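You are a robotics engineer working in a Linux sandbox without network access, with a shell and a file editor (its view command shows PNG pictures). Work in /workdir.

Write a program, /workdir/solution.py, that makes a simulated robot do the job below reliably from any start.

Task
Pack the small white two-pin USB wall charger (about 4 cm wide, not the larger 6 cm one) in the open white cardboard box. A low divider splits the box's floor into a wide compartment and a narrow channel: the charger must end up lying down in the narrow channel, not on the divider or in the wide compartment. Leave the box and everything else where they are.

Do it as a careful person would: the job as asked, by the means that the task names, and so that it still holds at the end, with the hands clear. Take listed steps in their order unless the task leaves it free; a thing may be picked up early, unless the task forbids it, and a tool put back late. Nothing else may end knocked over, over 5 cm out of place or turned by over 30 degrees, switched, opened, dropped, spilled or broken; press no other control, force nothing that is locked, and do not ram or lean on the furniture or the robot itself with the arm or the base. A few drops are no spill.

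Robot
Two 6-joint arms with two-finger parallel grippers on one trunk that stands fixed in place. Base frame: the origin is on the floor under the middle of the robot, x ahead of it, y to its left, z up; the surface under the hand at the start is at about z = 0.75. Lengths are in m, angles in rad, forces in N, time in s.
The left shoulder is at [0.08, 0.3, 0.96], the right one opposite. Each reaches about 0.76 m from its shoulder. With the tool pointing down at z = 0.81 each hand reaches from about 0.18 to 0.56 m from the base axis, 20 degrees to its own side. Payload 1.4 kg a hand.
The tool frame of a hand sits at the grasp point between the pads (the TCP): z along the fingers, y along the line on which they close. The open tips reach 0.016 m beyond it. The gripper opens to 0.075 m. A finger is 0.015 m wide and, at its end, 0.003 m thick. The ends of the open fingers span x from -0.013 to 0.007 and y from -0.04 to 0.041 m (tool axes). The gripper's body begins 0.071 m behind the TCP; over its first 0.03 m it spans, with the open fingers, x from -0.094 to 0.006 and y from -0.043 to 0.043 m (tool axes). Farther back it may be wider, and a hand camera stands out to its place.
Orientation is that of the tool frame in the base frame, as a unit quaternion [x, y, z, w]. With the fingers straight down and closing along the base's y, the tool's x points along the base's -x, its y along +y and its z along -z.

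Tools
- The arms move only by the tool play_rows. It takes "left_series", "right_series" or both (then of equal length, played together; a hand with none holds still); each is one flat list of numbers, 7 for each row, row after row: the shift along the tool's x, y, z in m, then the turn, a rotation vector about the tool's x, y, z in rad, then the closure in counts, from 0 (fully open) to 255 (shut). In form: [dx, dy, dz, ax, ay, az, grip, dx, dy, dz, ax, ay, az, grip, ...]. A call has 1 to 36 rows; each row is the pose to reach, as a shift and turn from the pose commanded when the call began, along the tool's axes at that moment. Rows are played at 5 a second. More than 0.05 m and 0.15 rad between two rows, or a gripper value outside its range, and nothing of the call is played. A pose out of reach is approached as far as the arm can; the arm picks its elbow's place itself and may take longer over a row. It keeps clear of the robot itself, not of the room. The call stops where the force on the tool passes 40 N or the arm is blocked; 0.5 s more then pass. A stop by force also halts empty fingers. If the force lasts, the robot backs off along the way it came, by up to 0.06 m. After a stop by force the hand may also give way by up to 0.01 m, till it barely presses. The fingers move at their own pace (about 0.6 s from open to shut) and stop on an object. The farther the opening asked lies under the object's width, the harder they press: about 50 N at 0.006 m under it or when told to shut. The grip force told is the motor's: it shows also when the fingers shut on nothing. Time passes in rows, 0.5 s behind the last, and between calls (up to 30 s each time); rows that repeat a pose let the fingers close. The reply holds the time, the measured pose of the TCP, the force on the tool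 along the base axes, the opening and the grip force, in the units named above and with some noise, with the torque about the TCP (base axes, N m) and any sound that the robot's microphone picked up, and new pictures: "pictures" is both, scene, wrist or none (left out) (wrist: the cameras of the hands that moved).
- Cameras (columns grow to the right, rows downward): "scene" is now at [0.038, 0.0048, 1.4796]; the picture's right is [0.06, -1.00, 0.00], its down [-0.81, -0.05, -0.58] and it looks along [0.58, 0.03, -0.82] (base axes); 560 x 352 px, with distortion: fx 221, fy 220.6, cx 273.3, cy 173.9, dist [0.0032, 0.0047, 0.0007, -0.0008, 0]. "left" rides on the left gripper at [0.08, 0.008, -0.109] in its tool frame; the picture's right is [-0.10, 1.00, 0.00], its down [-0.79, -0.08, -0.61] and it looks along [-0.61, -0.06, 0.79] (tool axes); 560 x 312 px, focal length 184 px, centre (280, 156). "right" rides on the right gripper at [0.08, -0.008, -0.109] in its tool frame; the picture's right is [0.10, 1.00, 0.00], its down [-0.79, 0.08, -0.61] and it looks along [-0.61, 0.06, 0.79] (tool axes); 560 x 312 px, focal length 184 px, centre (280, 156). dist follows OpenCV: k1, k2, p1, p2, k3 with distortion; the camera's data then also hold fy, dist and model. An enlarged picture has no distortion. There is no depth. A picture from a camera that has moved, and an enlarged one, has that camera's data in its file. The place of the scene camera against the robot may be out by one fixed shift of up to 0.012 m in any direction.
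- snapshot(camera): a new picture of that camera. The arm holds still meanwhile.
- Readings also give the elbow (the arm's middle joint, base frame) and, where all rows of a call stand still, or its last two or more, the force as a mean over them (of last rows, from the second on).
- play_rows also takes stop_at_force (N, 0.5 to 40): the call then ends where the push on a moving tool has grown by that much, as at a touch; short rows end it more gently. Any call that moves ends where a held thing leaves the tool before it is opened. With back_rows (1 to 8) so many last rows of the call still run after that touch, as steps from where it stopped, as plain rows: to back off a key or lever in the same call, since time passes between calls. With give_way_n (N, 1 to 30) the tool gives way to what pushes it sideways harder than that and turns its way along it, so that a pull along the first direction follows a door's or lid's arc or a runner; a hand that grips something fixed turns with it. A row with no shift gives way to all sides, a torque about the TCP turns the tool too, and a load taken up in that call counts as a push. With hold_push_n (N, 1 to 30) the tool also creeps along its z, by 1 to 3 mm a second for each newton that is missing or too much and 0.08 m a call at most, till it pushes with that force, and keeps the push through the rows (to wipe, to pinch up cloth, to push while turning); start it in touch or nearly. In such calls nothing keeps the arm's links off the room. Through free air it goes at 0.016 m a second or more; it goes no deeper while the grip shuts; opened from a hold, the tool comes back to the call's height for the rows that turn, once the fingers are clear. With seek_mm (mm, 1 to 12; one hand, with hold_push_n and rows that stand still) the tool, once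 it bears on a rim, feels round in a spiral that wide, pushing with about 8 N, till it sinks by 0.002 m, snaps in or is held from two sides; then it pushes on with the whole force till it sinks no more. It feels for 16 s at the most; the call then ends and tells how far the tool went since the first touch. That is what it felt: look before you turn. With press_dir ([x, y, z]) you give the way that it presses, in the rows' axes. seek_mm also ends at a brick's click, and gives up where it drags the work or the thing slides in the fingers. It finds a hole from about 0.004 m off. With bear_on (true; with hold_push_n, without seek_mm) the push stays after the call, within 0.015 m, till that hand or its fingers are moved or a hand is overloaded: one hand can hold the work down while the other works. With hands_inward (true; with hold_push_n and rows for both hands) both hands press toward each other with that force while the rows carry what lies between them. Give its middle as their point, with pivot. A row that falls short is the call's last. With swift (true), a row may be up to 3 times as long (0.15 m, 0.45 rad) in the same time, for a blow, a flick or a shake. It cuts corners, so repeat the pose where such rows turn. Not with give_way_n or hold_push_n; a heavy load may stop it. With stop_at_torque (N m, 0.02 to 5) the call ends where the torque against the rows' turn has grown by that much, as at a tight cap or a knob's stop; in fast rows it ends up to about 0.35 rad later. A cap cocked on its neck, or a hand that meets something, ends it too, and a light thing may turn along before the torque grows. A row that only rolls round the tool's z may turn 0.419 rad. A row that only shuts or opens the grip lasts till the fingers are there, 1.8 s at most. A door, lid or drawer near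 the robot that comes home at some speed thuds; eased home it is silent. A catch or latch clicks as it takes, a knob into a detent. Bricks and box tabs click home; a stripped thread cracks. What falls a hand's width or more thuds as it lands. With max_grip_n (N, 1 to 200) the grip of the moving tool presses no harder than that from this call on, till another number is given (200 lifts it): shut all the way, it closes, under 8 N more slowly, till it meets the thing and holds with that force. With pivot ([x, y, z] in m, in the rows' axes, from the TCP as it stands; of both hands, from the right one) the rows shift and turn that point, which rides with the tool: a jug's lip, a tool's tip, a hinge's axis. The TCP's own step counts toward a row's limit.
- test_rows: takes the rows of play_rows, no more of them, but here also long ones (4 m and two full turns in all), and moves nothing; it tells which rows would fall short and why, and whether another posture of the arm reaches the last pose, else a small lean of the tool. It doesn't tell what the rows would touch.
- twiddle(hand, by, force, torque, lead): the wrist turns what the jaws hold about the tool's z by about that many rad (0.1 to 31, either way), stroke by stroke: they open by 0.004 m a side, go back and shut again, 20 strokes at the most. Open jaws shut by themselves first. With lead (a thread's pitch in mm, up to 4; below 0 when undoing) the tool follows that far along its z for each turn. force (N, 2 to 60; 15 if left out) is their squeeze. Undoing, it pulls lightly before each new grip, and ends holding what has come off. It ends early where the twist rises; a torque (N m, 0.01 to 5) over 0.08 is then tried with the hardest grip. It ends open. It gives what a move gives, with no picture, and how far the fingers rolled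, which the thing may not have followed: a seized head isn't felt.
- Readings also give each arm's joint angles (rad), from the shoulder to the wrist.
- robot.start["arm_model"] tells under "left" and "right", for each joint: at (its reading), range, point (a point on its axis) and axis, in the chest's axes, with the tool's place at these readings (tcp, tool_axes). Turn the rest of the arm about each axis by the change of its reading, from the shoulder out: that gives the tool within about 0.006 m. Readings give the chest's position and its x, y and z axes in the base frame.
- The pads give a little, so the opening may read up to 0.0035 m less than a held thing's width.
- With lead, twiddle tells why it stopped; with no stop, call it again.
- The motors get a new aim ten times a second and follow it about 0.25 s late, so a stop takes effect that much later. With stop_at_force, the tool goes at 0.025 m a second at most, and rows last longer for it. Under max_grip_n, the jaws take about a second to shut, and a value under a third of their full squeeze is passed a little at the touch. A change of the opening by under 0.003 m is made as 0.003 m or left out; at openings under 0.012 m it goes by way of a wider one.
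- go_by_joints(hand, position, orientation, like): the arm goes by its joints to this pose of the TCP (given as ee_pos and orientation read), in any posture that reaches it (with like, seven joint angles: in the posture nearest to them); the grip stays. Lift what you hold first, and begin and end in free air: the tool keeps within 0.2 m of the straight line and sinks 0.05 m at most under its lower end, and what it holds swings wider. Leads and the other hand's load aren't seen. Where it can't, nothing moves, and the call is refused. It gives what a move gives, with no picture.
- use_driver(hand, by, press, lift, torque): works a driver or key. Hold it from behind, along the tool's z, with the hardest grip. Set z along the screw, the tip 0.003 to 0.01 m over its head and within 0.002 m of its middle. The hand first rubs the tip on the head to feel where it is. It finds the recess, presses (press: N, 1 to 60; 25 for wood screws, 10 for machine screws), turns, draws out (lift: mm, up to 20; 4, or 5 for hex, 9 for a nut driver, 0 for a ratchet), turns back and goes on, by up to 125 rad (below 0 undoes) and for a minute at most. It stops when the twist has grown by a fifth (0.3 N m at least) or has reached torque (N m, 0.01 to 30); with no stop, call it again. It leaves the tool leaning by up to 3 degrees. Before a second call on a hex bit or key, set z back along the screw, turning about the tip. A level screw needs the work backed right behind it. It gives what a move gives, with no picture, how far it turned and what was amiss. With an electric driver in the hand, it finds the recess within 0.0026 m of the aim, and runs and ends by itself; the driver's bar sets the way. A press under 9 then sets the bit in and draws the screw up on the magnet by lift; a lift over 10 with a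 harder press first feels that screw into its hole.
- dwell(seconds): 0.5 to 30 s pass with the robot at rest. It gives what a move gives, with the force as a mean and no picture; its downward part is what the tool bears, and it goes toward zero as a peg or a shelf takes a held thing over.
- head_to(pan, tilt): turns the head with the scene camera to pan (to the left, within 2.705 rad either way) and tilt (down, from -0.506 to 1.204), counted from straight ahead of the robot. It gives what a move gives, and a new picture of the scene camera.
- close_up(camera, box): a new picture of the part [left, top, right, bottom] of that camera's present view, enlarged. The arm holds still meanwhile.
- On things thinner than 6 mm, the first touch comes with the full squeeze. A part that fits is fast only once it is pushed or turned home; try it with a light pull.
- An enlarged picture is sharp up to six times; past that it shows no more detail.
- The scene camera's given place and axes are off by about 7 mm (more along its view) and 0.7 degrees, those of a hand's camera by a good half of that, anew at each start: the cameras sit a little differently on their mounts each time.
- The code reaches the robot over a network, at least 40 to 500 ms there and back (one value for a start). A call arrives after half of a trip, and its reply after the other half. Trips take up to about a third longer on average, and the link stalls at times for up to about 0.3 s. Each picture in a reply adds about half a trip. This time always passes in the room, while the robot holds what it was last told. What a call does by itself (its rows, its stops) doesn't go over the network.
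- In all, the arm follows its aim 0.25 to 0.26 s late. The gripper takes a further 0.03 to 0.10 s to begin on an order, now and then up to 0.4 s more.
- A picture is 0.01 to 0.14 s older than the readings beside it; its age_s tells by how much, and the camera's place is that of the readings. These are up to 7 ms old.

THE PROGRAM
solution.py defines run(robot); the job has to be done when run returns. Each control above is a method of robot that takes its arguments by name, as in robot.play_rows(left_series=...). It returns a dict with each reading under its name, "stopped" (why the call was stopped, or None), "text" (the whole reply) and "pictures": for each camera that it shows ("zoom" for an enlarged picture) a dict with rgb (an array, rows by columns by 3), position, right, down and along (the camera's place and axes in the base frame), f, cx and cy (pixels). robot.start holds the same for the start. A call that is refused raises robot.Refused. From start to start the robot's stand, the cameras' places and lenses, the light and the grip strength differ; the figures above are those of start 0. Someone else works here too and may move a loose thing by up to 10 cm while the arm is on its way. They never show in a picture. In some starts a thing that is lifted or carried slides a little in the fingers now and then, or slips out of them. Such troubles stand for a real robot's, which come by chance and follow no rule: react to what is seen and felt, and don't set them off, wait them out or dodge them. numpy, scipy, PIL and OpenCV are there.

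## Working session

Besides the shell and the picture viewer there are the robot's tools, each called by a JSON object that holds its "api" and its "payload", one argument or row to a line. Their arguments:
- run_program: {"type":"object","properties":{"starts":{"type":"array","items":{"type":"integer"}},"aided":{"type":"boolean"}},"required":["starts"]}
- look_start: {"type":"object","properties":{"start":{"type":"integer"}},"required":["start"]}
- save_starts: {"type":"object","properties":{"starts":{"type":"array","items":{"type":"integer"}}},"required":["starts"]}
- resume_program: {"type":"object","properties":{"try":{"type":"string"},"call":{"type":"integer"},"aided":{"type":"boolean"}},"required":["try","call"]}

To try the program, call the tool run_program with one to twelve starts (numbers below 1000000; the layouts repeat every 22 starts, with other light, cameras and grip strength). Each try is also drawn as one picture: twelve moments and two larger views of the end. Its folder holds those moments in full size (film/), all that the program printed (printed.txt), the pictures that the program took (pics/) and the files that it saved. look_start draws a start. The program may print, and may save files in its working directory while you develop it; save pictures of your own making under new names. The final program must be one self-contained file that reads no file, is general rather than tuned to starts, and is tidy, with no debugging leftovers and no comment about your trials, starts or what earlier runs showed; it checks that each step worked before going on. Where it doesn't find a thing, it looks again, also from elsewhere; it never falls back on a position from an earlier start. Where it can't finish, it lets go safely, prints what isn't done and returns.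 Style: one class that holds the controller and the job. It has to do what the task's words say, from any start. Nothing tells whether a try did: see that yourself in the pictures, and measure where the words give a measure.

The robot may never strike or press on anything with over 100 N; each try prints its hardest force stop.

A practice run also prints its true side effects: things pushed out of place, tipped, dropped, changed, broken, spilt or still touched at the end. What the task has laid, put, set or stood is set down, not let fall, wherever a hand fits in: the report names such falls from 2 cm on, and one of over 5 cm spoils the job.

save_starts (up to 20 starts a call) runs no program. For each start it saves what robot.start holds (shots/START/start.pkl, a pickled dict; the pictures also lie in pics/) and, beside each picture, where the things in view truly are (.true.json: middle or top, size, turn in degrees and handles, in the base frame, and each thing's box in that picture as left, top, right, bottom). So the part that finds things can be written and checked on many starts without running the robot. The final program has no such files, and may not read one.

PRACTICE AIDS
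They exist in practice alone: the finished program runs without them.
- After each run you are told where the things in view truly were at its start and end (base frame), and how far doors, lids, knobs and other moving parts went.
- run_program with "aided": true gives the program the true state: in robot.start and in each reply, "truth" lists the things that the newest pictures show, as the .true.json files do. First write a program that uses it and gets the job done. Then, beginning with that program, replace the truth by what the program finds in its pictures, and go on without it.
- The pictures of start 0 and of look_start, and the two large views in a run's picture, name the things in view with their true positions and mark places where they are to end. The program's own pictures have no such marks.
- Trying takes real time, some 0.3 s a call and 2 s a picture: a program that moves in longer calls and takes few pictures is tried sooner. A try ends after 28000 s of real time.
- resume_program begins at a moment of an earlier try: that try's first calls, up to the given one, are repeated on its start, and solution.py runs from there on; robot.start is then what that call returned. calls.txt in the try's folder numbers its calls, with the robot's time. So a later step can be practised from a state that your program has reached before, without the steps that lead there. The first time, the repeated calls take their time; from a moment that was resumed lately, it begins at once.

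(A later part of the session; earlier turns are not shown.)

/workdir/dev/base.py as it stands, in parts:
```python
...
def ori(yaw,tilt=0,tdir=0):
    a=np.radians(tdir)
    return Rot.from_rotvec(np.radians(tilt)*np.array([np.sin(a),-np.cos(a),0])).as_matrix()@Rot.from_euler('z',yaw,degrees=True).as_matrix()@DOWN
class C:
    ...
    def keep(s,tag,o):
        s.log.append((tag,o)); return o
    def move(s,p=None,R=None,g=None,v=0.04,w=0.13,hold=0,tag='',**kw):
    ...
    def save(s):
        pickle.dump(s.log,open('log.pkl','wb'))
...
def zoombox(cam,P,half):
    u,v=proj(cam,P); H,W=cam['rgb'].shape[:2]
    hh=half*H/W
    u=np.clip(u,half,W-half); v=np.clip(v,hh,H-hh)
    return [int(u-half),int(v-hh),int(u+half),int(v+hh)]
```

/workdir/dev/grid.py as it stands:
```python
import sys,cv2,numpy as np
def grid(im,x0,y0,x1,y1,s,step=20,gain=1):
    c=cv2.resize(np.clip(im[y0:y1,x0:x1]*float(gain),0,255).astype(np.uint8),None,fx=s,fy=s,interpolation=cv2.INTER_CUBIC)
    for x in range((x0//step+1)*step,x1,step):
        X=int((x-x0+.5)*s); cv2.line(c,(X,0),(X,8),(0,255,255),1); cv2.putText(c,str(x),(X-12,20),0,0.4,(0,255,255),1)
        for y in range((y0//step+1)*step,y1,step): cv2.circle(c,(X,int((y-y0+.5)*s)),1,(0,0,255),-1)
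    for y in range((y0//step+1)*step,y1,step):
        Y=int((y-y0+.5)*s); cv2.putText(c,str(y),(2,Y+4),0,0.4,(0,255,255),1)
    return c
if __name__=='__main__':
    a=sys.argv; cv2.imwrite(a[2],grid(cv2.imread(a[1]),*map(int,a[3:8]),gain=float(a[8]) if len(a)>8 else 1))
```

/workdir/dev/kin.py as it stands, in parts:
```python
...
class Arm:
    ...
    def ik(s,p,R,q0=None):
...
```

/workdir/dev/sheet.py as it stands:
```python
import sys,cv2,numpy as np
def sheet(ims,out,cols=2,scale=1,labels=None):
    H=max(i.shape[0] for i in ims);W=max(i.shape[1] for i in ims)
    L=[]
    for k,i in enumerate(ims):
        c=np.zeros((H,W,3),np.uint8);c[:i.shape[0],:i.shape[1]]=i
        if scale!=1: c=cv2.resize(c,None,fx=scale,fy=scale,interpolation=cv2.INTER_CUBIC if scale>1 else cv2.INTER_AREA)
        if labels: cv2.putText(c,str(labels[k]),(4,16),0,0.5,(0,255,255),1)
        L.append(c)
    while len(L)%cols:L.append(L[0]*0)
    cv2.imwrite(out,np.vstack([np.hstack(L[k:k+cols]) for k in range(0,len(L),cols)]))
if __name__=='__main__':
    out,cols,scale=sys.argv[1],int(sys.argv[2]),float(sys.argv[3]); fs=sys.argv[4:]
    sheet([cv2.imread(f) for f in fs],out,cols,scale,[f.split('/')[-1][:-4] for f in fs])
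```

```bash
cd /workdir
python3 -c "
import sys; sys.path.insert(0,'dev')
from kin import *
np.set_printoptions(precision=3,suppress=True)
st=pickle.load(open('shots/2/start.pkl','rb'))
A=Arm(st)
cam=np.array([.03,0,1.47])
for p in [(.3,0.05,1.1),(.35,0.05,1.15),(.3,0.05,1.0)]:
  p=np.array(p);d=p+[0,-.07,0]-cam;d/=np.linalg.norm(d)
  z=np.array([0,1.,0]);z-=d*(z@d);z/=np.linalg.norm(z)
  for nm,y in(('y+',d),('y-',-d),('x+',np.cross(z,d)),('x-',-np.cross(z,d))):
    R=np.c_[np.cross(y,z),y,z];print(p,nm,A.ik(p,R,[.5,.5,0,1.5,0,1.57,0]))
def o2(yaw,t,roll): 
    return Rot.from_euler('z',yaw,degrees=True).as_matrix()@Rot.from_euler('x',-roll,degrees=True).as_matrix()@ori(0,t,0)
for y in(-.051,0,.049):
  for z in (.77,.85,.93):
    for t in (35,40):
      print(y,z,t,[ (r,A.ik(np.array([.574,y,z]),o2(87,t,r),[.5,1,0,.9,1,1.57,-1])[0][3].round(2)) for r in (0,5,10,15,20)])
  print(A.ik(np.array([.34,y,.765]),o2(90,38,0),[.5,1,0,.9,1,1.57,-1]))
  print(A.ik(np.array([.34,y,.93]),o2(90,38,0),[.5,1,0,.9,1,1.57,-1]))
  print(A.ik(np.array([.574,y,.93]),o2(87,38,15),[.5,1,0,.9,1,1.57,-1]))
  print(A.ik(np.array([.574,y,.77]),o2(87,38,15),[.5,1,0,.9,1,1.57,-1]))
" | sed 's/np.float64//g'
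```

```text
[0.3  0.05 1.1 ] y+ (array([ 0.741, -0.055,  0.   ,  2.559, -1.012,  0.754, -2.059]), (0.024803509538884962))
[0.3  0.05 1.1 ] y- (array([ 0.595, -0.01 ,  0.   ,  2.176, -0.535,  0.622,  0.891]), (1.5022619834519648e-10))
[0.3  0.05 1.1 ] x+ (array([ 0.724, -0.21 ,  0.   ,  2.315, -0.482,  0.751, -0.669]), (4.873190467725165e-09))
[0.3  0.05 1.1 ] x- (array([ 0.55 ,  0.042,  0.   ,  2.15 , -0.218,  0.527,  2.059]), (0.043638851241377424))
[0.35 0.05 1.15] y+ (array([ 0.607,  0.066,  0.   ,  2.325, -1.045,  0.593, -2.059]), (0.040511690691859684))
[0.35 0.05 1.15] y- (array([ 0.527,  0.082,  0.   ,  1.858, -0.311,  0.559,  0.735]), (8.177122951228369e-11))
[0.35 0.05 1.15] x+ (array([ 0.632, -0.112,  0.   ,  2.052, -0.318,  0.664, -0.826]), (1.1937633054238767e-08))
[0.35 0.05 1.15] x- (array([ 0.502,  0.129,  0.   ,  1.917, -0.203,  0.516,  2.059]), (0.02485585854550832))
[0.3  0.05 1.  ] y+ (array([ 0.749,  0.306,  0.   ,  2.68 , -1.417,  0.767, -2.059]), (0.009180046276471347))
[0.3  0.05 1.  ] y- (array([ 0.589,  0.249,  0.   ,  2.383, -1.005,  0.608,  1.003]), (7.784254755205706e-12))
[0.3  0.05 1.  ] x+ (array([ 0.711,  0.039,  0.   ,  2.549, -0.969,  0.73 , -0.557]), (1.663741093988778e-12))
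[0.3  0.05 1.  ] x- (array([ 0.532,  0.277,  0.   ,  2.305, -0.505,  0.477,  2.059]), (0.05357555973948177))
-0.051 0.77 35 [(0, (0.62)), (5, (0.9)), (10, (1.09)), (15, (1.25)), (20, (1.38))]
-0.051 0.77 40 [(0, (0.76)), (5, (0.99)), (10, (1.16)), (15, (1.3)), (20, (1.42))]
-0.051 0.85 35 [(0, (0.24)), (5, (0.72)), (10, (0.96)), (15, (1.14)), (20, (1.29))]
-0.051 0.85 40 [(0, (0.53)), (5, (0.85)), (10, (1.05)), (15, (1.21)), (20, (1.35))]
-0.051 0.93 35 [(0, (0.24)), (5, (0.24)), (10, (0.6)), (15, (0.88)), (20, (1.08))]
-0.051 0.93 40 [(0, (0.24)), (5, (0.24)), (10, (0.76)), (15, (0.98)), (20, (1.15))]
(array([ 0.574,  0.513,  0.   ,  2.206,  0.021,  1.028, -0.883]), (4.997378446809769e-09))
(array([ 0.574,  0.155,  0.   ,  1.915,  0.67 ,  1.028, -0.883]), (2.2199766604897558e-14))
(array([ 0.372,  0.832,  0.   ,  0.944,  0.842,  1.074, -1.101]), (1.1350210024561185e-12))
(array([ 0.372,  1.004,  0.   ,  1.281,  0.334,  1.074, -1.101]), (3.6683680707194806e-09))
0 0.77 35 [(0, (0.24)), (5, (0.65)), (10, (0.9)), (15, (1.08)), (20, (1.22))]
0 0.77 40 [(0, (0.46)), (5, (0.8)), (10, (1.0)), (15, (1.16)), (20, (1.29))]
0 0.85 35 [(0, (0.24)), (5, (0.24)), (10, (0.74)), (15, (0.96)), (20, (1.13))]
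0 0.85 40 [(0, (0.24)), (5, (0.61)), (10, (0.88)), (15, (1.06)), (20, (1.21))]
0 0.93 35 [(0, (0.24)), (5, (0.24)), (10, (0.24)), (15, (0.62)), (20, (0.88))]
0 0.93 40 [(0, (0.24)), (5, (0.24)), (10, (0.43)), (15, (0.79)), (20, (1.0))]
(array([ 0.692,  0.585,  0.   ,  2.084,  0.01 ,  1.077, -0.76 ]), (3.011289513213402e-09))
(array([ 0.692,  0.253,  0.   ,  1.803,  0.623,  1.077, -0.76 ]), (2.5282246675539157e-13))
(array([ 0.463,  0.953,  0.   ,  0.729,  0.896,  1.12 , -1.014]), (3.3585204542890476e-11))
(array([ 0.463,  1.083,  0.   ,  1.129,  0.366,  1.12 , -1.014]), (2.5011947561712426e-09))
0.049 0.77 35 [(0, (0.24)), (5, (0.24)), (10, (0.56)), (15, (0.83)), (20, (1.01))]
0.049 0.77 40 [(0, (0.24)), (5, (0.37)), (10, (0.75)), (15, (0.95)), (20, (1.1))]
0.049 0.85 35 [(0, (0.24)), (5, (0.24)), (10, (0.24)), (15, (0.66)), (20, (0.9))]
0.049 0.85 40 [(0, (0.24)), (5, (0.24)), (10, (0.56)), (15, (0.83)), (20, (1.01))]
0.049 0.93 35 [(0, (0.24)), (5, (0.24)), (10, (0.24)), (15, (0.24)), (20, (0.52))]
0.049 0.93 40 [(0, (0.24)), (5, (0.24)), (10, (0.24)), (15, (0.28)), (20, (0.74))]
(array([ 0.787,  0.669,  0.   ,  1.933,  0.034,  1.121, -0.665]), (3.325972737870497e-14))
(array([ 0.787,  0.366,  0.   ,  1.659,  0.611,  1.121, -0.665]), (3.3314581076120067e-13))
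(array([ 0.543,  1.21 ,  0.   ,  0.24 ,  1.085,  1.165, -0.937]), (0.002818046849355238))
(array([ 0.543,  1.195,  0.   ,  0.908,  0.444,  1.164, -0.94 ]), (1.0727364969329147e-09))
```

```bash
cd /workdir && cat >> dev/base.py <<'EOF'
def o2(yaw,t,roll=0):
    return Rot.from_euler('z',yaw,degrees=True).as_matrix()@Rot.from_euler('x',-roll,degrees=True).as_matrix()@ori(0,t,0)
def truth(o,name):
    for t in o['truth']:
        if t['name']==name: return t
EOF
cat dev/base.py > solution.py; cat >> solution.py <<'EOF'
def run(robot):
    c=C(robot)
    try:
        ch=np.array(truth(robot.start,'small USB charger')['centre']); y=ch[1]
        o=c.keep('head',robot.head_to(pan=-0.0,tilt=0.95)); cam=o['pictures']['scene']
        c.move([.32,-.30,.96],ori(0,15,0),tag='up')
        c.keep('zbox',robot.close_up(camera='scene',box=zoombox(cam,[.562,y-.1,.825],100)))
        p=np.array([.3,.05,1.1]);d=p+[0,-.07,0]-cam['position'];d/=np.linalg.norm(d)
        z=np.array([0,1.,0]);z-=d*(z@d);z/=np.linalg.norm(z)
        for nm,yy,g in(('x+',np.cross(z,d),0),('x+',np.cross(z,d),110),('y-',-d,255)):
            c.move(p,np.c_[np.cross(yy,z),yy,z],g=g,hold=3,tag=nm,pictures='wrist')
            c.keep('z'+nm,robot.close_up(camera='scene',box=zoombox(cam,p+[0,-.09,0],125)))
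        c.keep('ztip',robot.close_up(camera='scene',box=zoombox(cam,p+[0,-.03,0],47)))
        c.move([.33,y,.90],o2(90,38),g=0,tag='pre0',pictures='wrist')
        c.move([.34,y,.83],tag='pre1',pictures='wrist')
        c.move([.34,y,.80],tag='pre2',pictures='both')
        c.keep('zpre',robot.close_up(camera='right',box=[180,20,380,160]))
        c.move([.34,y,.77],v=.01,tag='pre3',pictures='both')
        c.keep('zpre3',robot.close_up(camera='right',box=[200,80,360,170]))
        c.keep('zs3',robot.close_up(camera='scene',box=zoombox(cam,ch,47)))
        c.move(g=255,hold=2,tag='close',pictures='both',max_grip_n=30)
        c.keep('zclose',robot.close_up(camera='right',box=[200,80,360,170]))
        c.move([.34,y,.80],v=.01,tag='lift',pictures='both')
        c.keep('zlift',robot.close_up(camera='right',box=[200,80,360,170]))
        c.keep('zs4',robot.close_up(camera='scene',box=zoombox(cam,ch+[0,0,.03],47)))
        c.move([.36,y,.95],tag='lift2',pictures='wrist')
        c.move([.574,y-.01,.95],o2(87,40,20),tag='over',pictures='wrist')
        c.move([.574,y,.87],o2(87,40,14),tag='in1',pictures='wrist')
        c.move([.574,y,.81],o2(87,38,10),v=.02,tag='in2',pictures='both')
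        c.keep('zin2',robot.close_up(camera='right',box=[140,20,420,176]))
        c.keep('zs5',robot.close_up(camera='scene',box=zoombox(cam,[.57,y,.8],60)))
        for t,o in c.log:
            print(t,truth(o,'small USB charger') if 'truth' in o else None)
    finally: c.save()
EOF
```

```text
(no output)
```

{"api": "run_program", "payload": {
  "starts": [2],
  "aided": true
}}

```text
start 2: the program ran to its end; ended at 39 s after 28 calls; force stops 0; side effects: small charger is still touched; picture: runs/005_start2/film.png
truly, at the start (base frame, m): small USB charger middle [0.331, 0.0, 0.761], turned -90.0 degrees; narrow box compartment top [0.567, -0.001, 0.753], turned -93.0 degrees; white box middle [0.562, -0.1, 0.825], turned -93.0 degrees; thick USB cable middle [0.67, 0.116, 0.759]; cotton bud sachet middle [0.783, -0.231, 0.762], turned -34.0 degrees; battery charger plug middle [0.739, 0.099, 0.755], turned 100.0 degrees; battery charger cord middle [0.771, 0.152, 0.761]
truly, at the end (base frame, m): small USB charger middle [0.566, 0.0, 0.799], turned -104.0 degrees; narrow box compartment top [0.567, -0.001, 0.753], turned -93.0 degrees; white box middle [0.562, -0.1, 0.825], turned -93.0 degrees; thick USB cable middle [0.67, 0.116, 0.759]; battery charger plug middle [0.739, 0.099, 0.755], turned 100.0 degrees; battery charger middle [0.793, 0.069, 0.765], turned 178.0 degrees; battery charger cord middle [0.771, 0.152, 0.761]; comb sachet middle [0.828, -0.073, 0.79], turned -57.0 degrees; tube cap middle [0.84, 0.069, 0.763], turned -78.0 degrees; plain dental kit sachet middle [0.882, -0.016, 0.773], turned -66.0 degrees; long crested dental kit sachet middle [0.895, 0.047, 0.78], turned -60.0 degrees; hand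 cream tube middle [0.891, 0.079, 0.759], turned -78.0 degrees; long USB cable middle [0.896, -0.172, 0.773]; face towel pack middle [0.895, -0.177, 0.783], turned -1.0 degrees; large USB charger middle [0.901, -0.179, 0.763], turned 1.0 degrees; battery pack middle [0.968, -0.093, 0.782], turned -13.0 degrees
': 90, 'foot_top_z': [0.75, 0.773]}
pre2 {'name': 'small USB charger', 'centre': [0.331, 0.0, 0.761], 'size': [0.038, 0.023, 0.061], 'yaw': -90.0, 'tilt': 90, 'foot_top_z': [0.75, 0.773]}
zpre {'name': 'small USB charger', 'centre': [0.331, 0.0, 0.761], 'size': [0.038, 0.023, 0.061], 'yaw': -90.0, 'tilt': 90, 'foot_top_z': [0.75, 0.773]}
pre3 {'name': 'small USB charger', 'centre': [0.33, 0.0, 0.763], 'size': [0.038, 0.023, 0.061], 'yaw': -94.0, 'tilt': 80, 'foot_top_z': [0.747, 0.78]}
zpre3 {'name': 'small USB charger', 'centre': [0.33, 0.0, 0.763], 'size': [0.038, 0.023, 0.061], 'yaw': -94.0, 'tilt': 79, 'foot_top_z': [0.746, 0.78]}
zs3 {'name': 'small USB charger', 'centre': [0.33, 0.0, 0.763], 'size': [0.038, 0.023, 0.061], 'yaw': -94.0, 'tilt': 79, 'foot_top_z': [0.746, 0.78]}
close {'name': 'small USB charger', 'centre': [0.331, 0.003, 0.762], 'size': [0.038, 0.023, 0.061], 'yaw': -102.0, 'tilt': 89, 'foot_top_z': [0.75, 0.774]}
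zclose {'name': 'small USB charger', 'centre': [0.331, 0.003, 0.762], 'size': [0.038, 0.023, 0.061], 'yaw': -102.0, 'tilt': 89, 'foot_top_z': [0.75, 0.774]}
lift {'name': 'small USB charger', 'centre': [0.325, -0.002, 0.78], 'size': [0.038, 0.023, 0.061], 'yaw': -102.0, 'tilt': 90, 'foot_top_z': [0.768, 0.792]}
zlift {'name': 'small USB charger', 'centre': [0.325, -0.002, 0.78], 'size': [0.038, 0.023, 0.061], 'yaw': -102.0, 'tilt': 90, 'foot_top_z': [0.768, 0.792]}
zs4 {'name': 'small USB charger', 'centre': [0.325, -0.002, 0.78], 'size': [0.038, 0.023, 0.061], 'yaw': -102.0, 'tilt': 90, 'foot_top_z': [0.768, 0.792]}
lift2 {'name': 'small USB charger', 'centre': [0.347, 0.002, 0.929], 'size': [0.038, 0.023, 0.061], 'yaw': -102.0, 'tilt': 90, 'foot_top_z': [0.917, 0.941]}
over {'name': 'small USB charger', 'centre': [0.565, -0.008, 0.938], 'size': [0.038, 0.023, 0.061], 'yaw': -104.0, 'tilt': 70, 'foot_top_z': [0.915, 0.96]}
in1 {'name': 'small USB charger', 'centre': [0.568, 0.0, 0.861], 'size': [0.038, 0.023, 0.061], 'yaw': -104.0, 'tilt': 75, 'foot_top_z': [0.841, 0.882]}
in2 {'name': 'small USB charger', 'centre': [0.566, 0.0, 0.798], 'size': [0.038, 0.023, 0.061], 'yaw': -104.0, 'tilt': 79, 'foot_top_z': [0.781, 0.816]}
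zin2 {'name': 'small USB charger', 'centre': [0.566, 0.0, 0.799], 'size': [0.038, 0.023, 0.061], 'yaw': -104.0, 'tilt': 79, 'foot_top_z': [0.781, 0.816]}
zs5 {'name': 'small USB charger', 'centre': [0.566, 0.0, 0.799], 'size': [0.038, 0.023, 0.061], 'yaw': -104.0, 'tilt': 79, 'foot_top_z': [0.781, 0.816]}
```

```bash
cd /workdir && grep cmd runs/005_start2/printed.txt | cut -c1-150; P=runs/005_start2/pics; ls $P | grep zoom.png | tr '\n' ' '; python3 dev/sheet.py pics/a.png 3 1 $(ls $P/*zoom.png | tail -n 12)
```

```text
up t 2.8 cmd [ 0.32 -0.3   0.96] err [ 0.0037 -0.0004  0.0015] [-0.1 -0.6 -0. ] F [2.8, 1.4, 1.4] w 0.075 0.1 None [0.0, -0.115, 0.0, 1.993, 0.99, 1.5
x+ t 8.2 cmd [0.3  0.05 1.1 ] err [ 0.     -0.0018 -0.0022] [-0.5  0.8 -0.5] F [-1.6, -1.9, -2.2] w 0.075 0.1 None [0.721, -0.215, 0.0, 2.313, -0.463,
x+ t 10.6 cmd [0.3  0.05 1.1 ] err [ 0.0008 -0.0013 -0.0019] [-0.3  0.5 -0.6] F [-1.4, -1.5, 0.0] w 0.0429 0.0 None [0.721, -0.211, 0.0, 2.313, -0.469
y- t 15.1 cmd [0.3  0.05 1.1 ] err [-0.0014 -0.0004 -0.0006] [-0.1 -0.2 -0. ] F [-2.0, -0.1, -0.2] w 0.0 43.1 None [0.597, -0.014, 0.0, 2.18, -0.529, 
pre0 t 19.1 cmd [0.33 0.   0.9 ] err [0.0012 0.001  0.0042] [ 0.6 -0.1 -0.1] F [-4.8, -3.1, -1.0] w 0.0748 0.0 None [0.709, 0.251, 0.0, 1.918, 0.489, 
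pre1 t 20.4 cmd [0.34 0.   0.83] err [0.0004 0.0027 0.0057] [ 0.2 -0.4 -0.1] F [0.0, 0.4, 2.3] w 0.0748 0.1 None [0.698, 0.401, 0.0, 2.016, 0.251, 1.0
pre2 t 21.5 cmd [0.34 0.   0.8 ] err [0.0003 0.001  0.0038] [-0.  -0.3 -0.2] F [0.3, 0.6, 1.4] w 0.0748 0.1 None [0.695, 0.476, 0.0, 2.056, 0.141, 1.0
pre3 t 23.8 cmd [0.34 0.   0.77] err [0.001  0.0019 0.0051] [ 0.2 -0.4 -0.1] F [-1.2, 0.3, 3.1] w 0.0748 0.0 None [0.696, 0.557, 0.0, 2.079, 0.035, 1.
close t 27.8 cmd [0.34 0.   0.77] err [0.0011 0.0022 0.0041] [ 0.6 -0.4 -0.1] F [-2.4, -1.2, 1.7] w 0.0462 26.8 None [0.695, 0.56, 0.0, 2.082, 0.024, 
lift t 30.1 cmd [0.34 0.   0.8 ] err [-0.0043 -0.0025 -0.0072] [-0.6  0.9  0.1] F [-0.5, 0.3, -3.0] w 0.0462 26.0 None [0.693, 0.501, 0.0, 2.066, 0.12
lift2 t 32.8 cmd [0.36 0.   0.95] err [-0.0021 -0.0014 -0.0073] [-1.1  0.8 -0.3] F [-2.2, 0.4, -4.2] w 0.0462 25.9 None [0.661, 0.311, 0.0, 1.669, 0.7
over t 35.0 cmd [ 0.574 -0.01   0.95 ] err [-0.0039 -0.0003  0.0014] [ 0.2  0.3 -0.1] F [-10.8, -4.3, -3.1] w 0.0462 25.8 None [0.45, 0.792, 0.0, 0.97
in1 t 36.5 cmd [0.574 0.    0.87 ] err [-0.0005 -0.0011  0.0053] [-0.4 -0.4  0. ] F [-0.2, -0.2, 2.4] w 0.0462 26.4 None [0.452, 0.939, 0.0, 0.979, 0.
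in2 t 38.2 cmd [0.574 0.    0.81 ] err [-0.0014 -0.0005  0.0022] [-0.1 -0.1 -0.1] F [-13.8, -5.0, 0.6] w 0.0462 26.1 None [0.452, 1.082, 0.0, 0.932, 0
003_zoom.png 006_zoom.png 008_zoom.png 011_zoom.png 012_zoom.png 017_zoom.png 019_zoom.png 020_zoom.png 022_zoom.png 024_zoom.png 025_zoom.png 031_zoom.png 032_zoom.png 
```

View /workdir/pics/a.png

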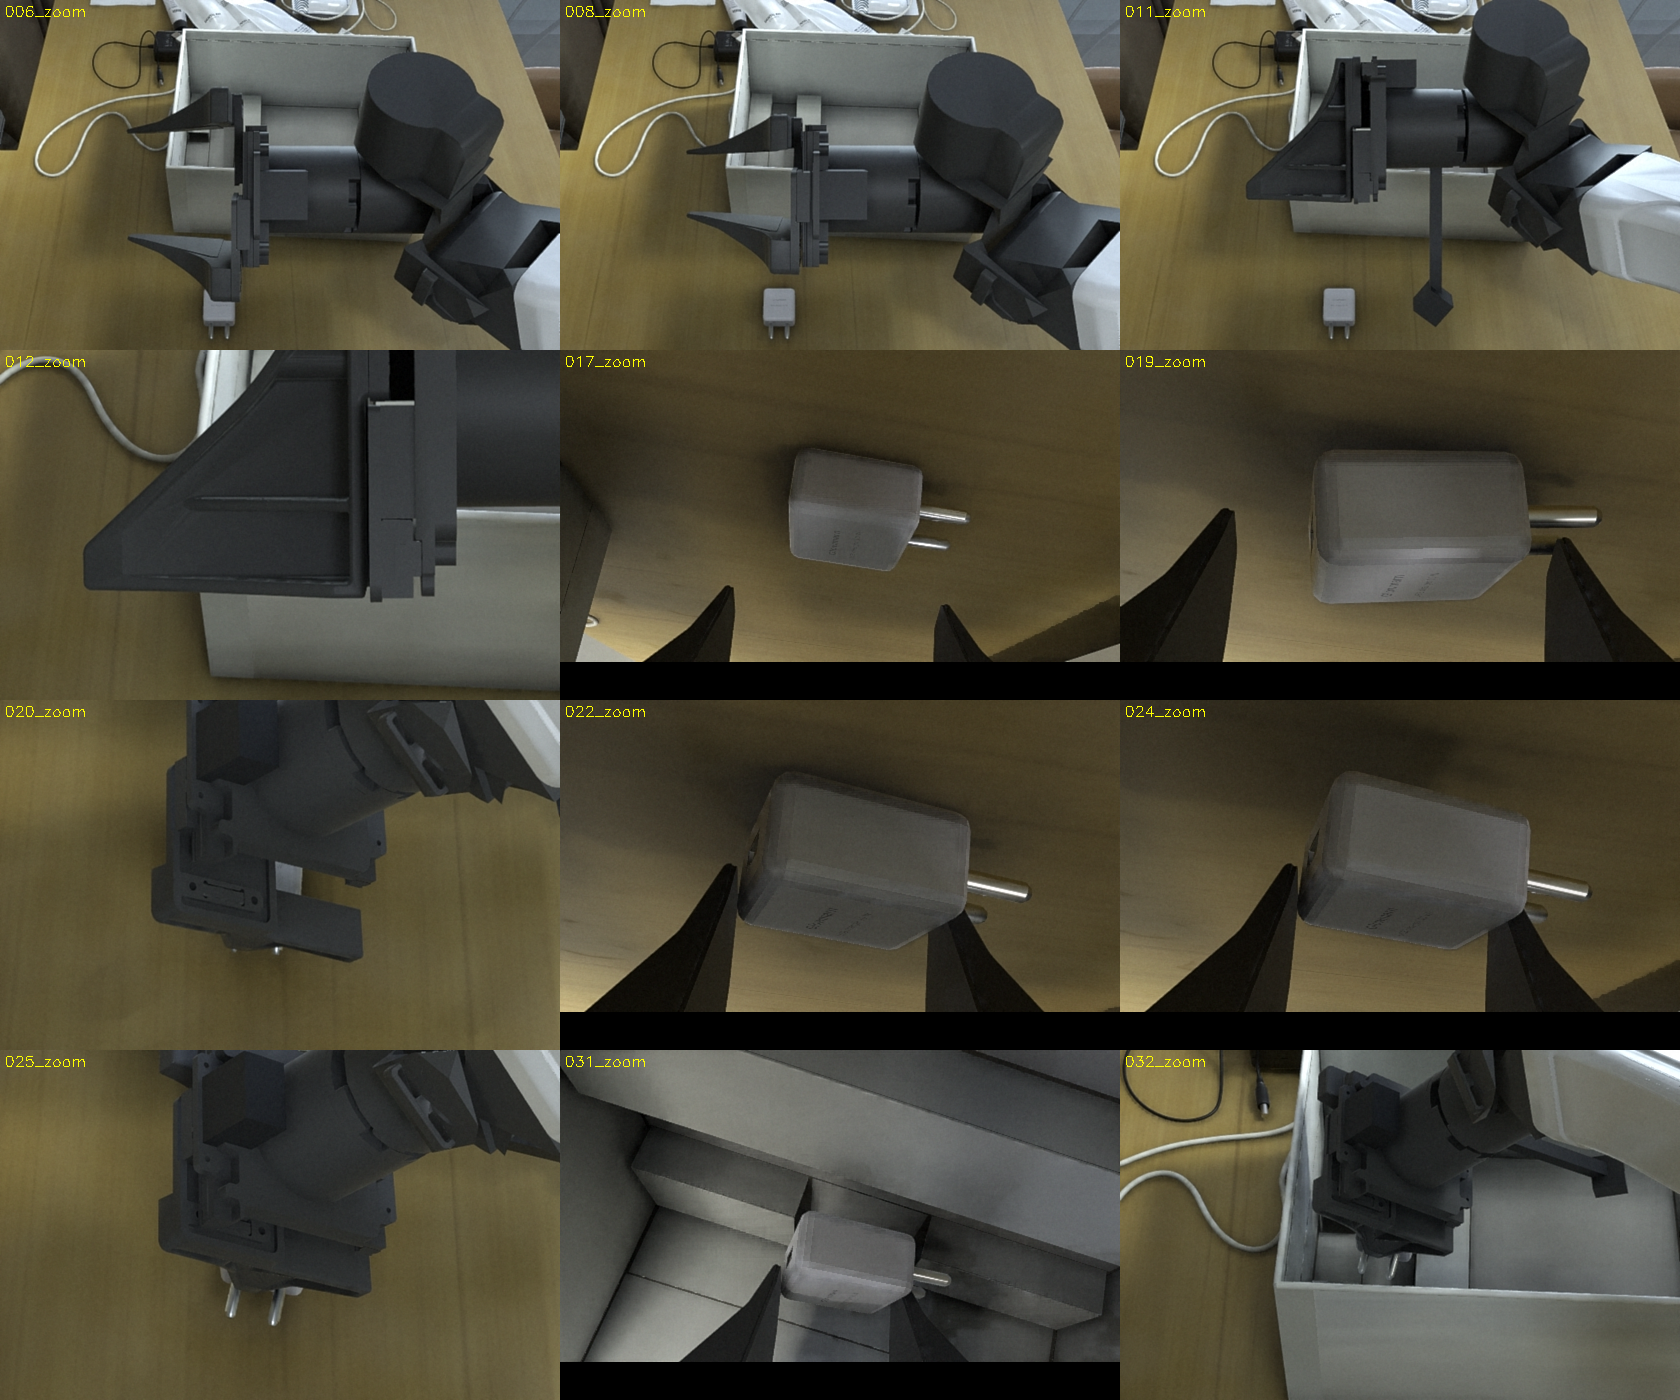

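```bash
cd /workdir
P=runs/005_start2/pics; python3 dev/grid.py $P/019_zoom.png pics/a1.png 0 60 560 312 3 2; python3 dev/grid.py runs/004_start2/pics/007_right.png pics/a2.png 110 110 446 312 5 2;  python3 dev/sheet.py pics/a.png 1 0.8 pics/a1.png pics/a2.png; cat $P/019_zoom.json
```

```text
{"position": [0.3491, -0.1281, 0.8109], "right": [-0.995, -0.0747, -0.066], "down": [-0.0823, 0.2417, 0.9669], "along": [-0.0562, 0.9674, -0.2466], "f": 638.7, "cx": 280.0, "cy": 263.5, "age_s": 0.044}
```

View /workdir/pics/a.png

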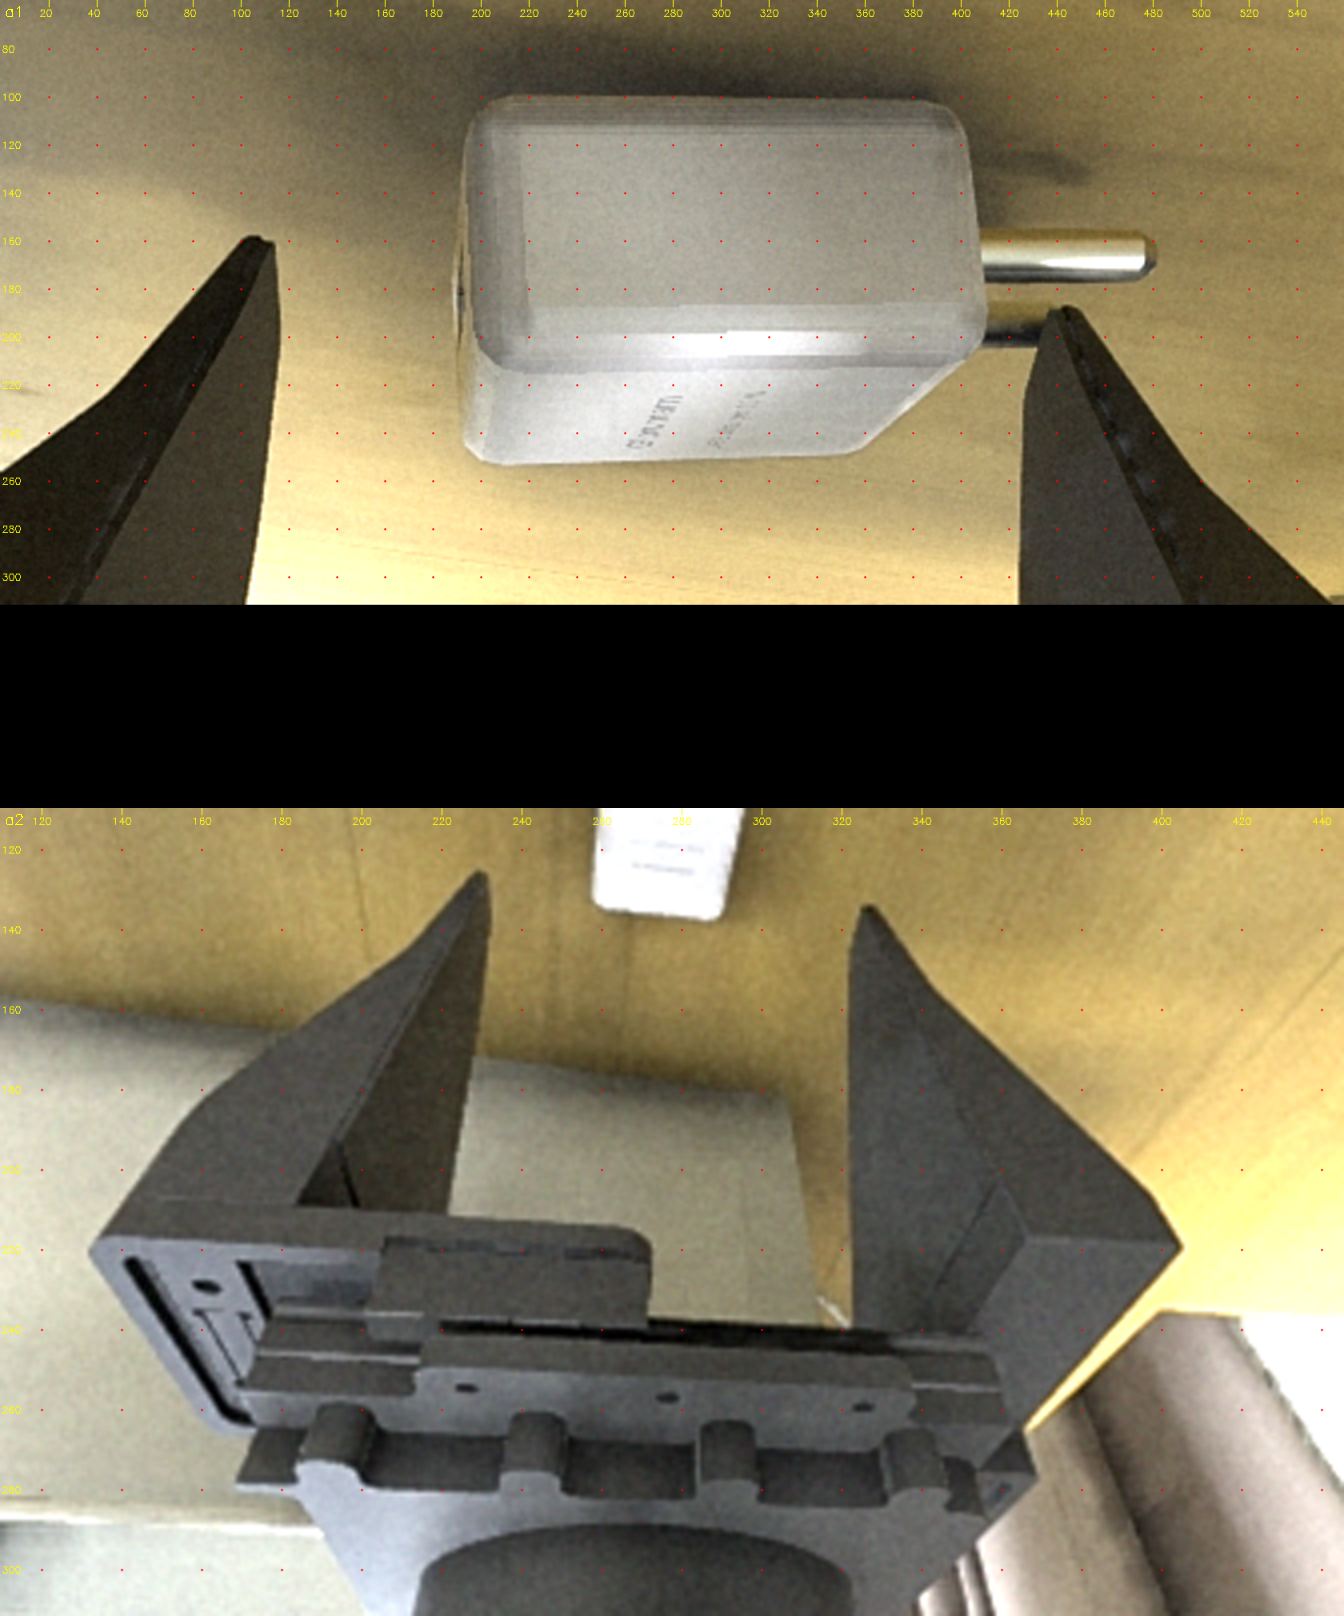

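```bash
cd /workdir && cat > dev/fing.py <<'EOF'
import numpy as np,pickle,cv2
from scipy.spatial.transform import Rotation as Rot
np.set_printoptions(precision=4,suppress=True,linewidth=200)
def camtool(s,h):
    c=s['pictures'][h];R=Rot.from_quat(s[h+'_orientation']).as_matrix()
    return R.T@np.array([c['right'],c['down'],c['along']]).T, R.T@(c['position']-s[h+'_ee_pos'])
for h in('left','right'):
    T=[camtool(pickle.load(open(f'shots/{i}/start.pkl','rb')),h) for i in range(40)]
    Rc=np.mean([t[0] for t in T],0);pc=np.mean([t[1] for t in T],0)
    print(h,pc,np.std([t[1] for t in T],0));print(Rc, np.std([t[0] for t in T],0).max())
    tips=[]
    for i in range(40):
        im=pickle.load(open(f'shots/{i}/start.pkl','rb'))['pictures'][h]['rgb'].astype(np.float32)
        r=cv2.resize(cv2.GaussianBlur(im[...,0],(0,0),.6),None,fx=4,fy=4,interpolation=cv2.INTER_CUBIC);t=[]
        for x0 in(230,328):
            w=r[105*4:160*4,(x0-20)*4:(x0+20)*4];bg=np.median(w[:30]);m=w<0.5*(bg+np.percentile(w,3))
            n,l,st,_=cv2.connectedComponentsWithStats(m.astype(np.uint8));k=1+st[1:,4].argmax();ys,xs=np.nonzero(l==k)
            t+= [xs[ys<ys.min()+4].mean()/4+x0-20+.125,ys.min()/4+105]
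        tips.append(t)
    tips=np.array(tips);print(np.median(tips,0),tips.std(0),tips[2], np.hypot(tips[:,2]-tips[:,0],tips[:,3]-tips[:,1]).round(1))
def bp(uv,ax,val):
    d=Rc@[(uv[0]-280)/184.2,(uv[1]-156)/184.2,1];return pc+d*(val-pc[ax])/d[ax]
m=np.median(tips,0);print(bp(m[:2],0,.007),bp(m[2:],0,.007),bp(m[:2],1,-.0387),bp(m[2:],1,.0387))
for uv in[(230.5,126),(212.5,145),(159.3,184.3),(132.5,221),(184.5,208.8),(327.5,134.3),(343.8,155),(397.5,205.5),(406,219.5),(367,217)]:print(uv,bp(uv,0,.007))
for uv,y in[((232.8,136.8),-1),((222,210),-1),((184.5,208.8),-1),((322.3,145.5),1),((323,239.3),1),((367,217),1)]:print(uv,bp(uv,1,.0375*y))
EOF
python3 dev/fing.py
```

```text
left [ 0.0798  0.0086 -0.1098] [0.0003 0.0002 0.0003]
[[-0.0977 -0.7871 -0.609 ]
 [ 0.9952 -0.0773 -0.0597]
 [-0.0001 -0.6119  0.7909]] 0.001367022324568655
[229.5635 138.     328.4609 129.625 ] [3.9422 3.0827 3.4067 3.2639] [227.8309 136.75   330.625  128.5   ] [ 97.9 102.9 103.1  98.9 101.7 100.6  99.2  98.1 104.5  95.4  97.3  98.1  98.4  97.2  98.1 104.3  99.3 101.6  96.5 100.6 103.9  98.7 103.8 106.7 101.7  94.   94.7 101.4  98.5  97.1  94.6  95.2  94.
 102.7  96.9 101.6 105.7 108.4  98.1 103.7]
right [ 0.0794 -0.0086 -0.1085] [0.0002 0.0002 0.0002]
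[[ 0.0975 -0.7871 -0.6091]
 [ 0.9952  0.0771  0.0598]
 [-0.0002 -0.612   0.7909]] 0.0012142020549719117
[228.607  129.75   328.9108 132.    ] [3.7807 3.6616 9.4102 9.3283] [229.75  126.    327.625 134.5  ] [100.8 107.4  98.2  86.4 102.9 104.4  82.7  99.5 100.7  79.7 114.3 103.8  81.6 107.8 110.  104.2  99.1  99.8  96.6 100.9 108.4  97.2  83.4 104.7 100.6  98.6 111.8 102.4 107.5 113.6 105.9  83.5 116.8
 101.4  97.7  98.8  92.2  99.2 100.7 110.5]
[ 0.007  -0.0402  0.0129] [0.007  0.0387 0.0227] [ 0.0105 -0.0387  0.007 ] [0.007  0.0387 0.0227]
(230.5, 126) [ 0.007  -0.0401  0.0187]
(212.5, 145) [ 0.007  -0.0461 -0.0082]
(159.3, 184.3) [ 0.007  -0.0616 -0.0449]
(132.5, 221) [ 0.007  -0.0619 -0.0653]
(184.5, 208.8) [ 0.007  -0.0441 -0.0581]
(327.5, 134.3) [0.007  0.0367 0.0188]
(343.8, 155) [ 0.007   0.0427 -0.0078]
(397.5, 205.5) [ 0.007   0.0597 -0.0487]
(406, 219.5) [ 0.007   0.0597 -0.0569]
(367, 217) [ 0.007   0.0402 -0.0568]
(232.8, 136.8) [ 0.001  -0.0375  0.013 ]
(222, 210) [-0.0295 -0.0375 -0.032 ]
(184.5, 208.8) [ 0.0205 -0.0375 -0.0675]
(322.3, 145.5) [-0.0085  0.0375  0.0256]
(323, 239.3) [-0.0534  0.0375 -0.036 ]
(367, 217) [ 0.0111  0.0375 -0.0597]
```

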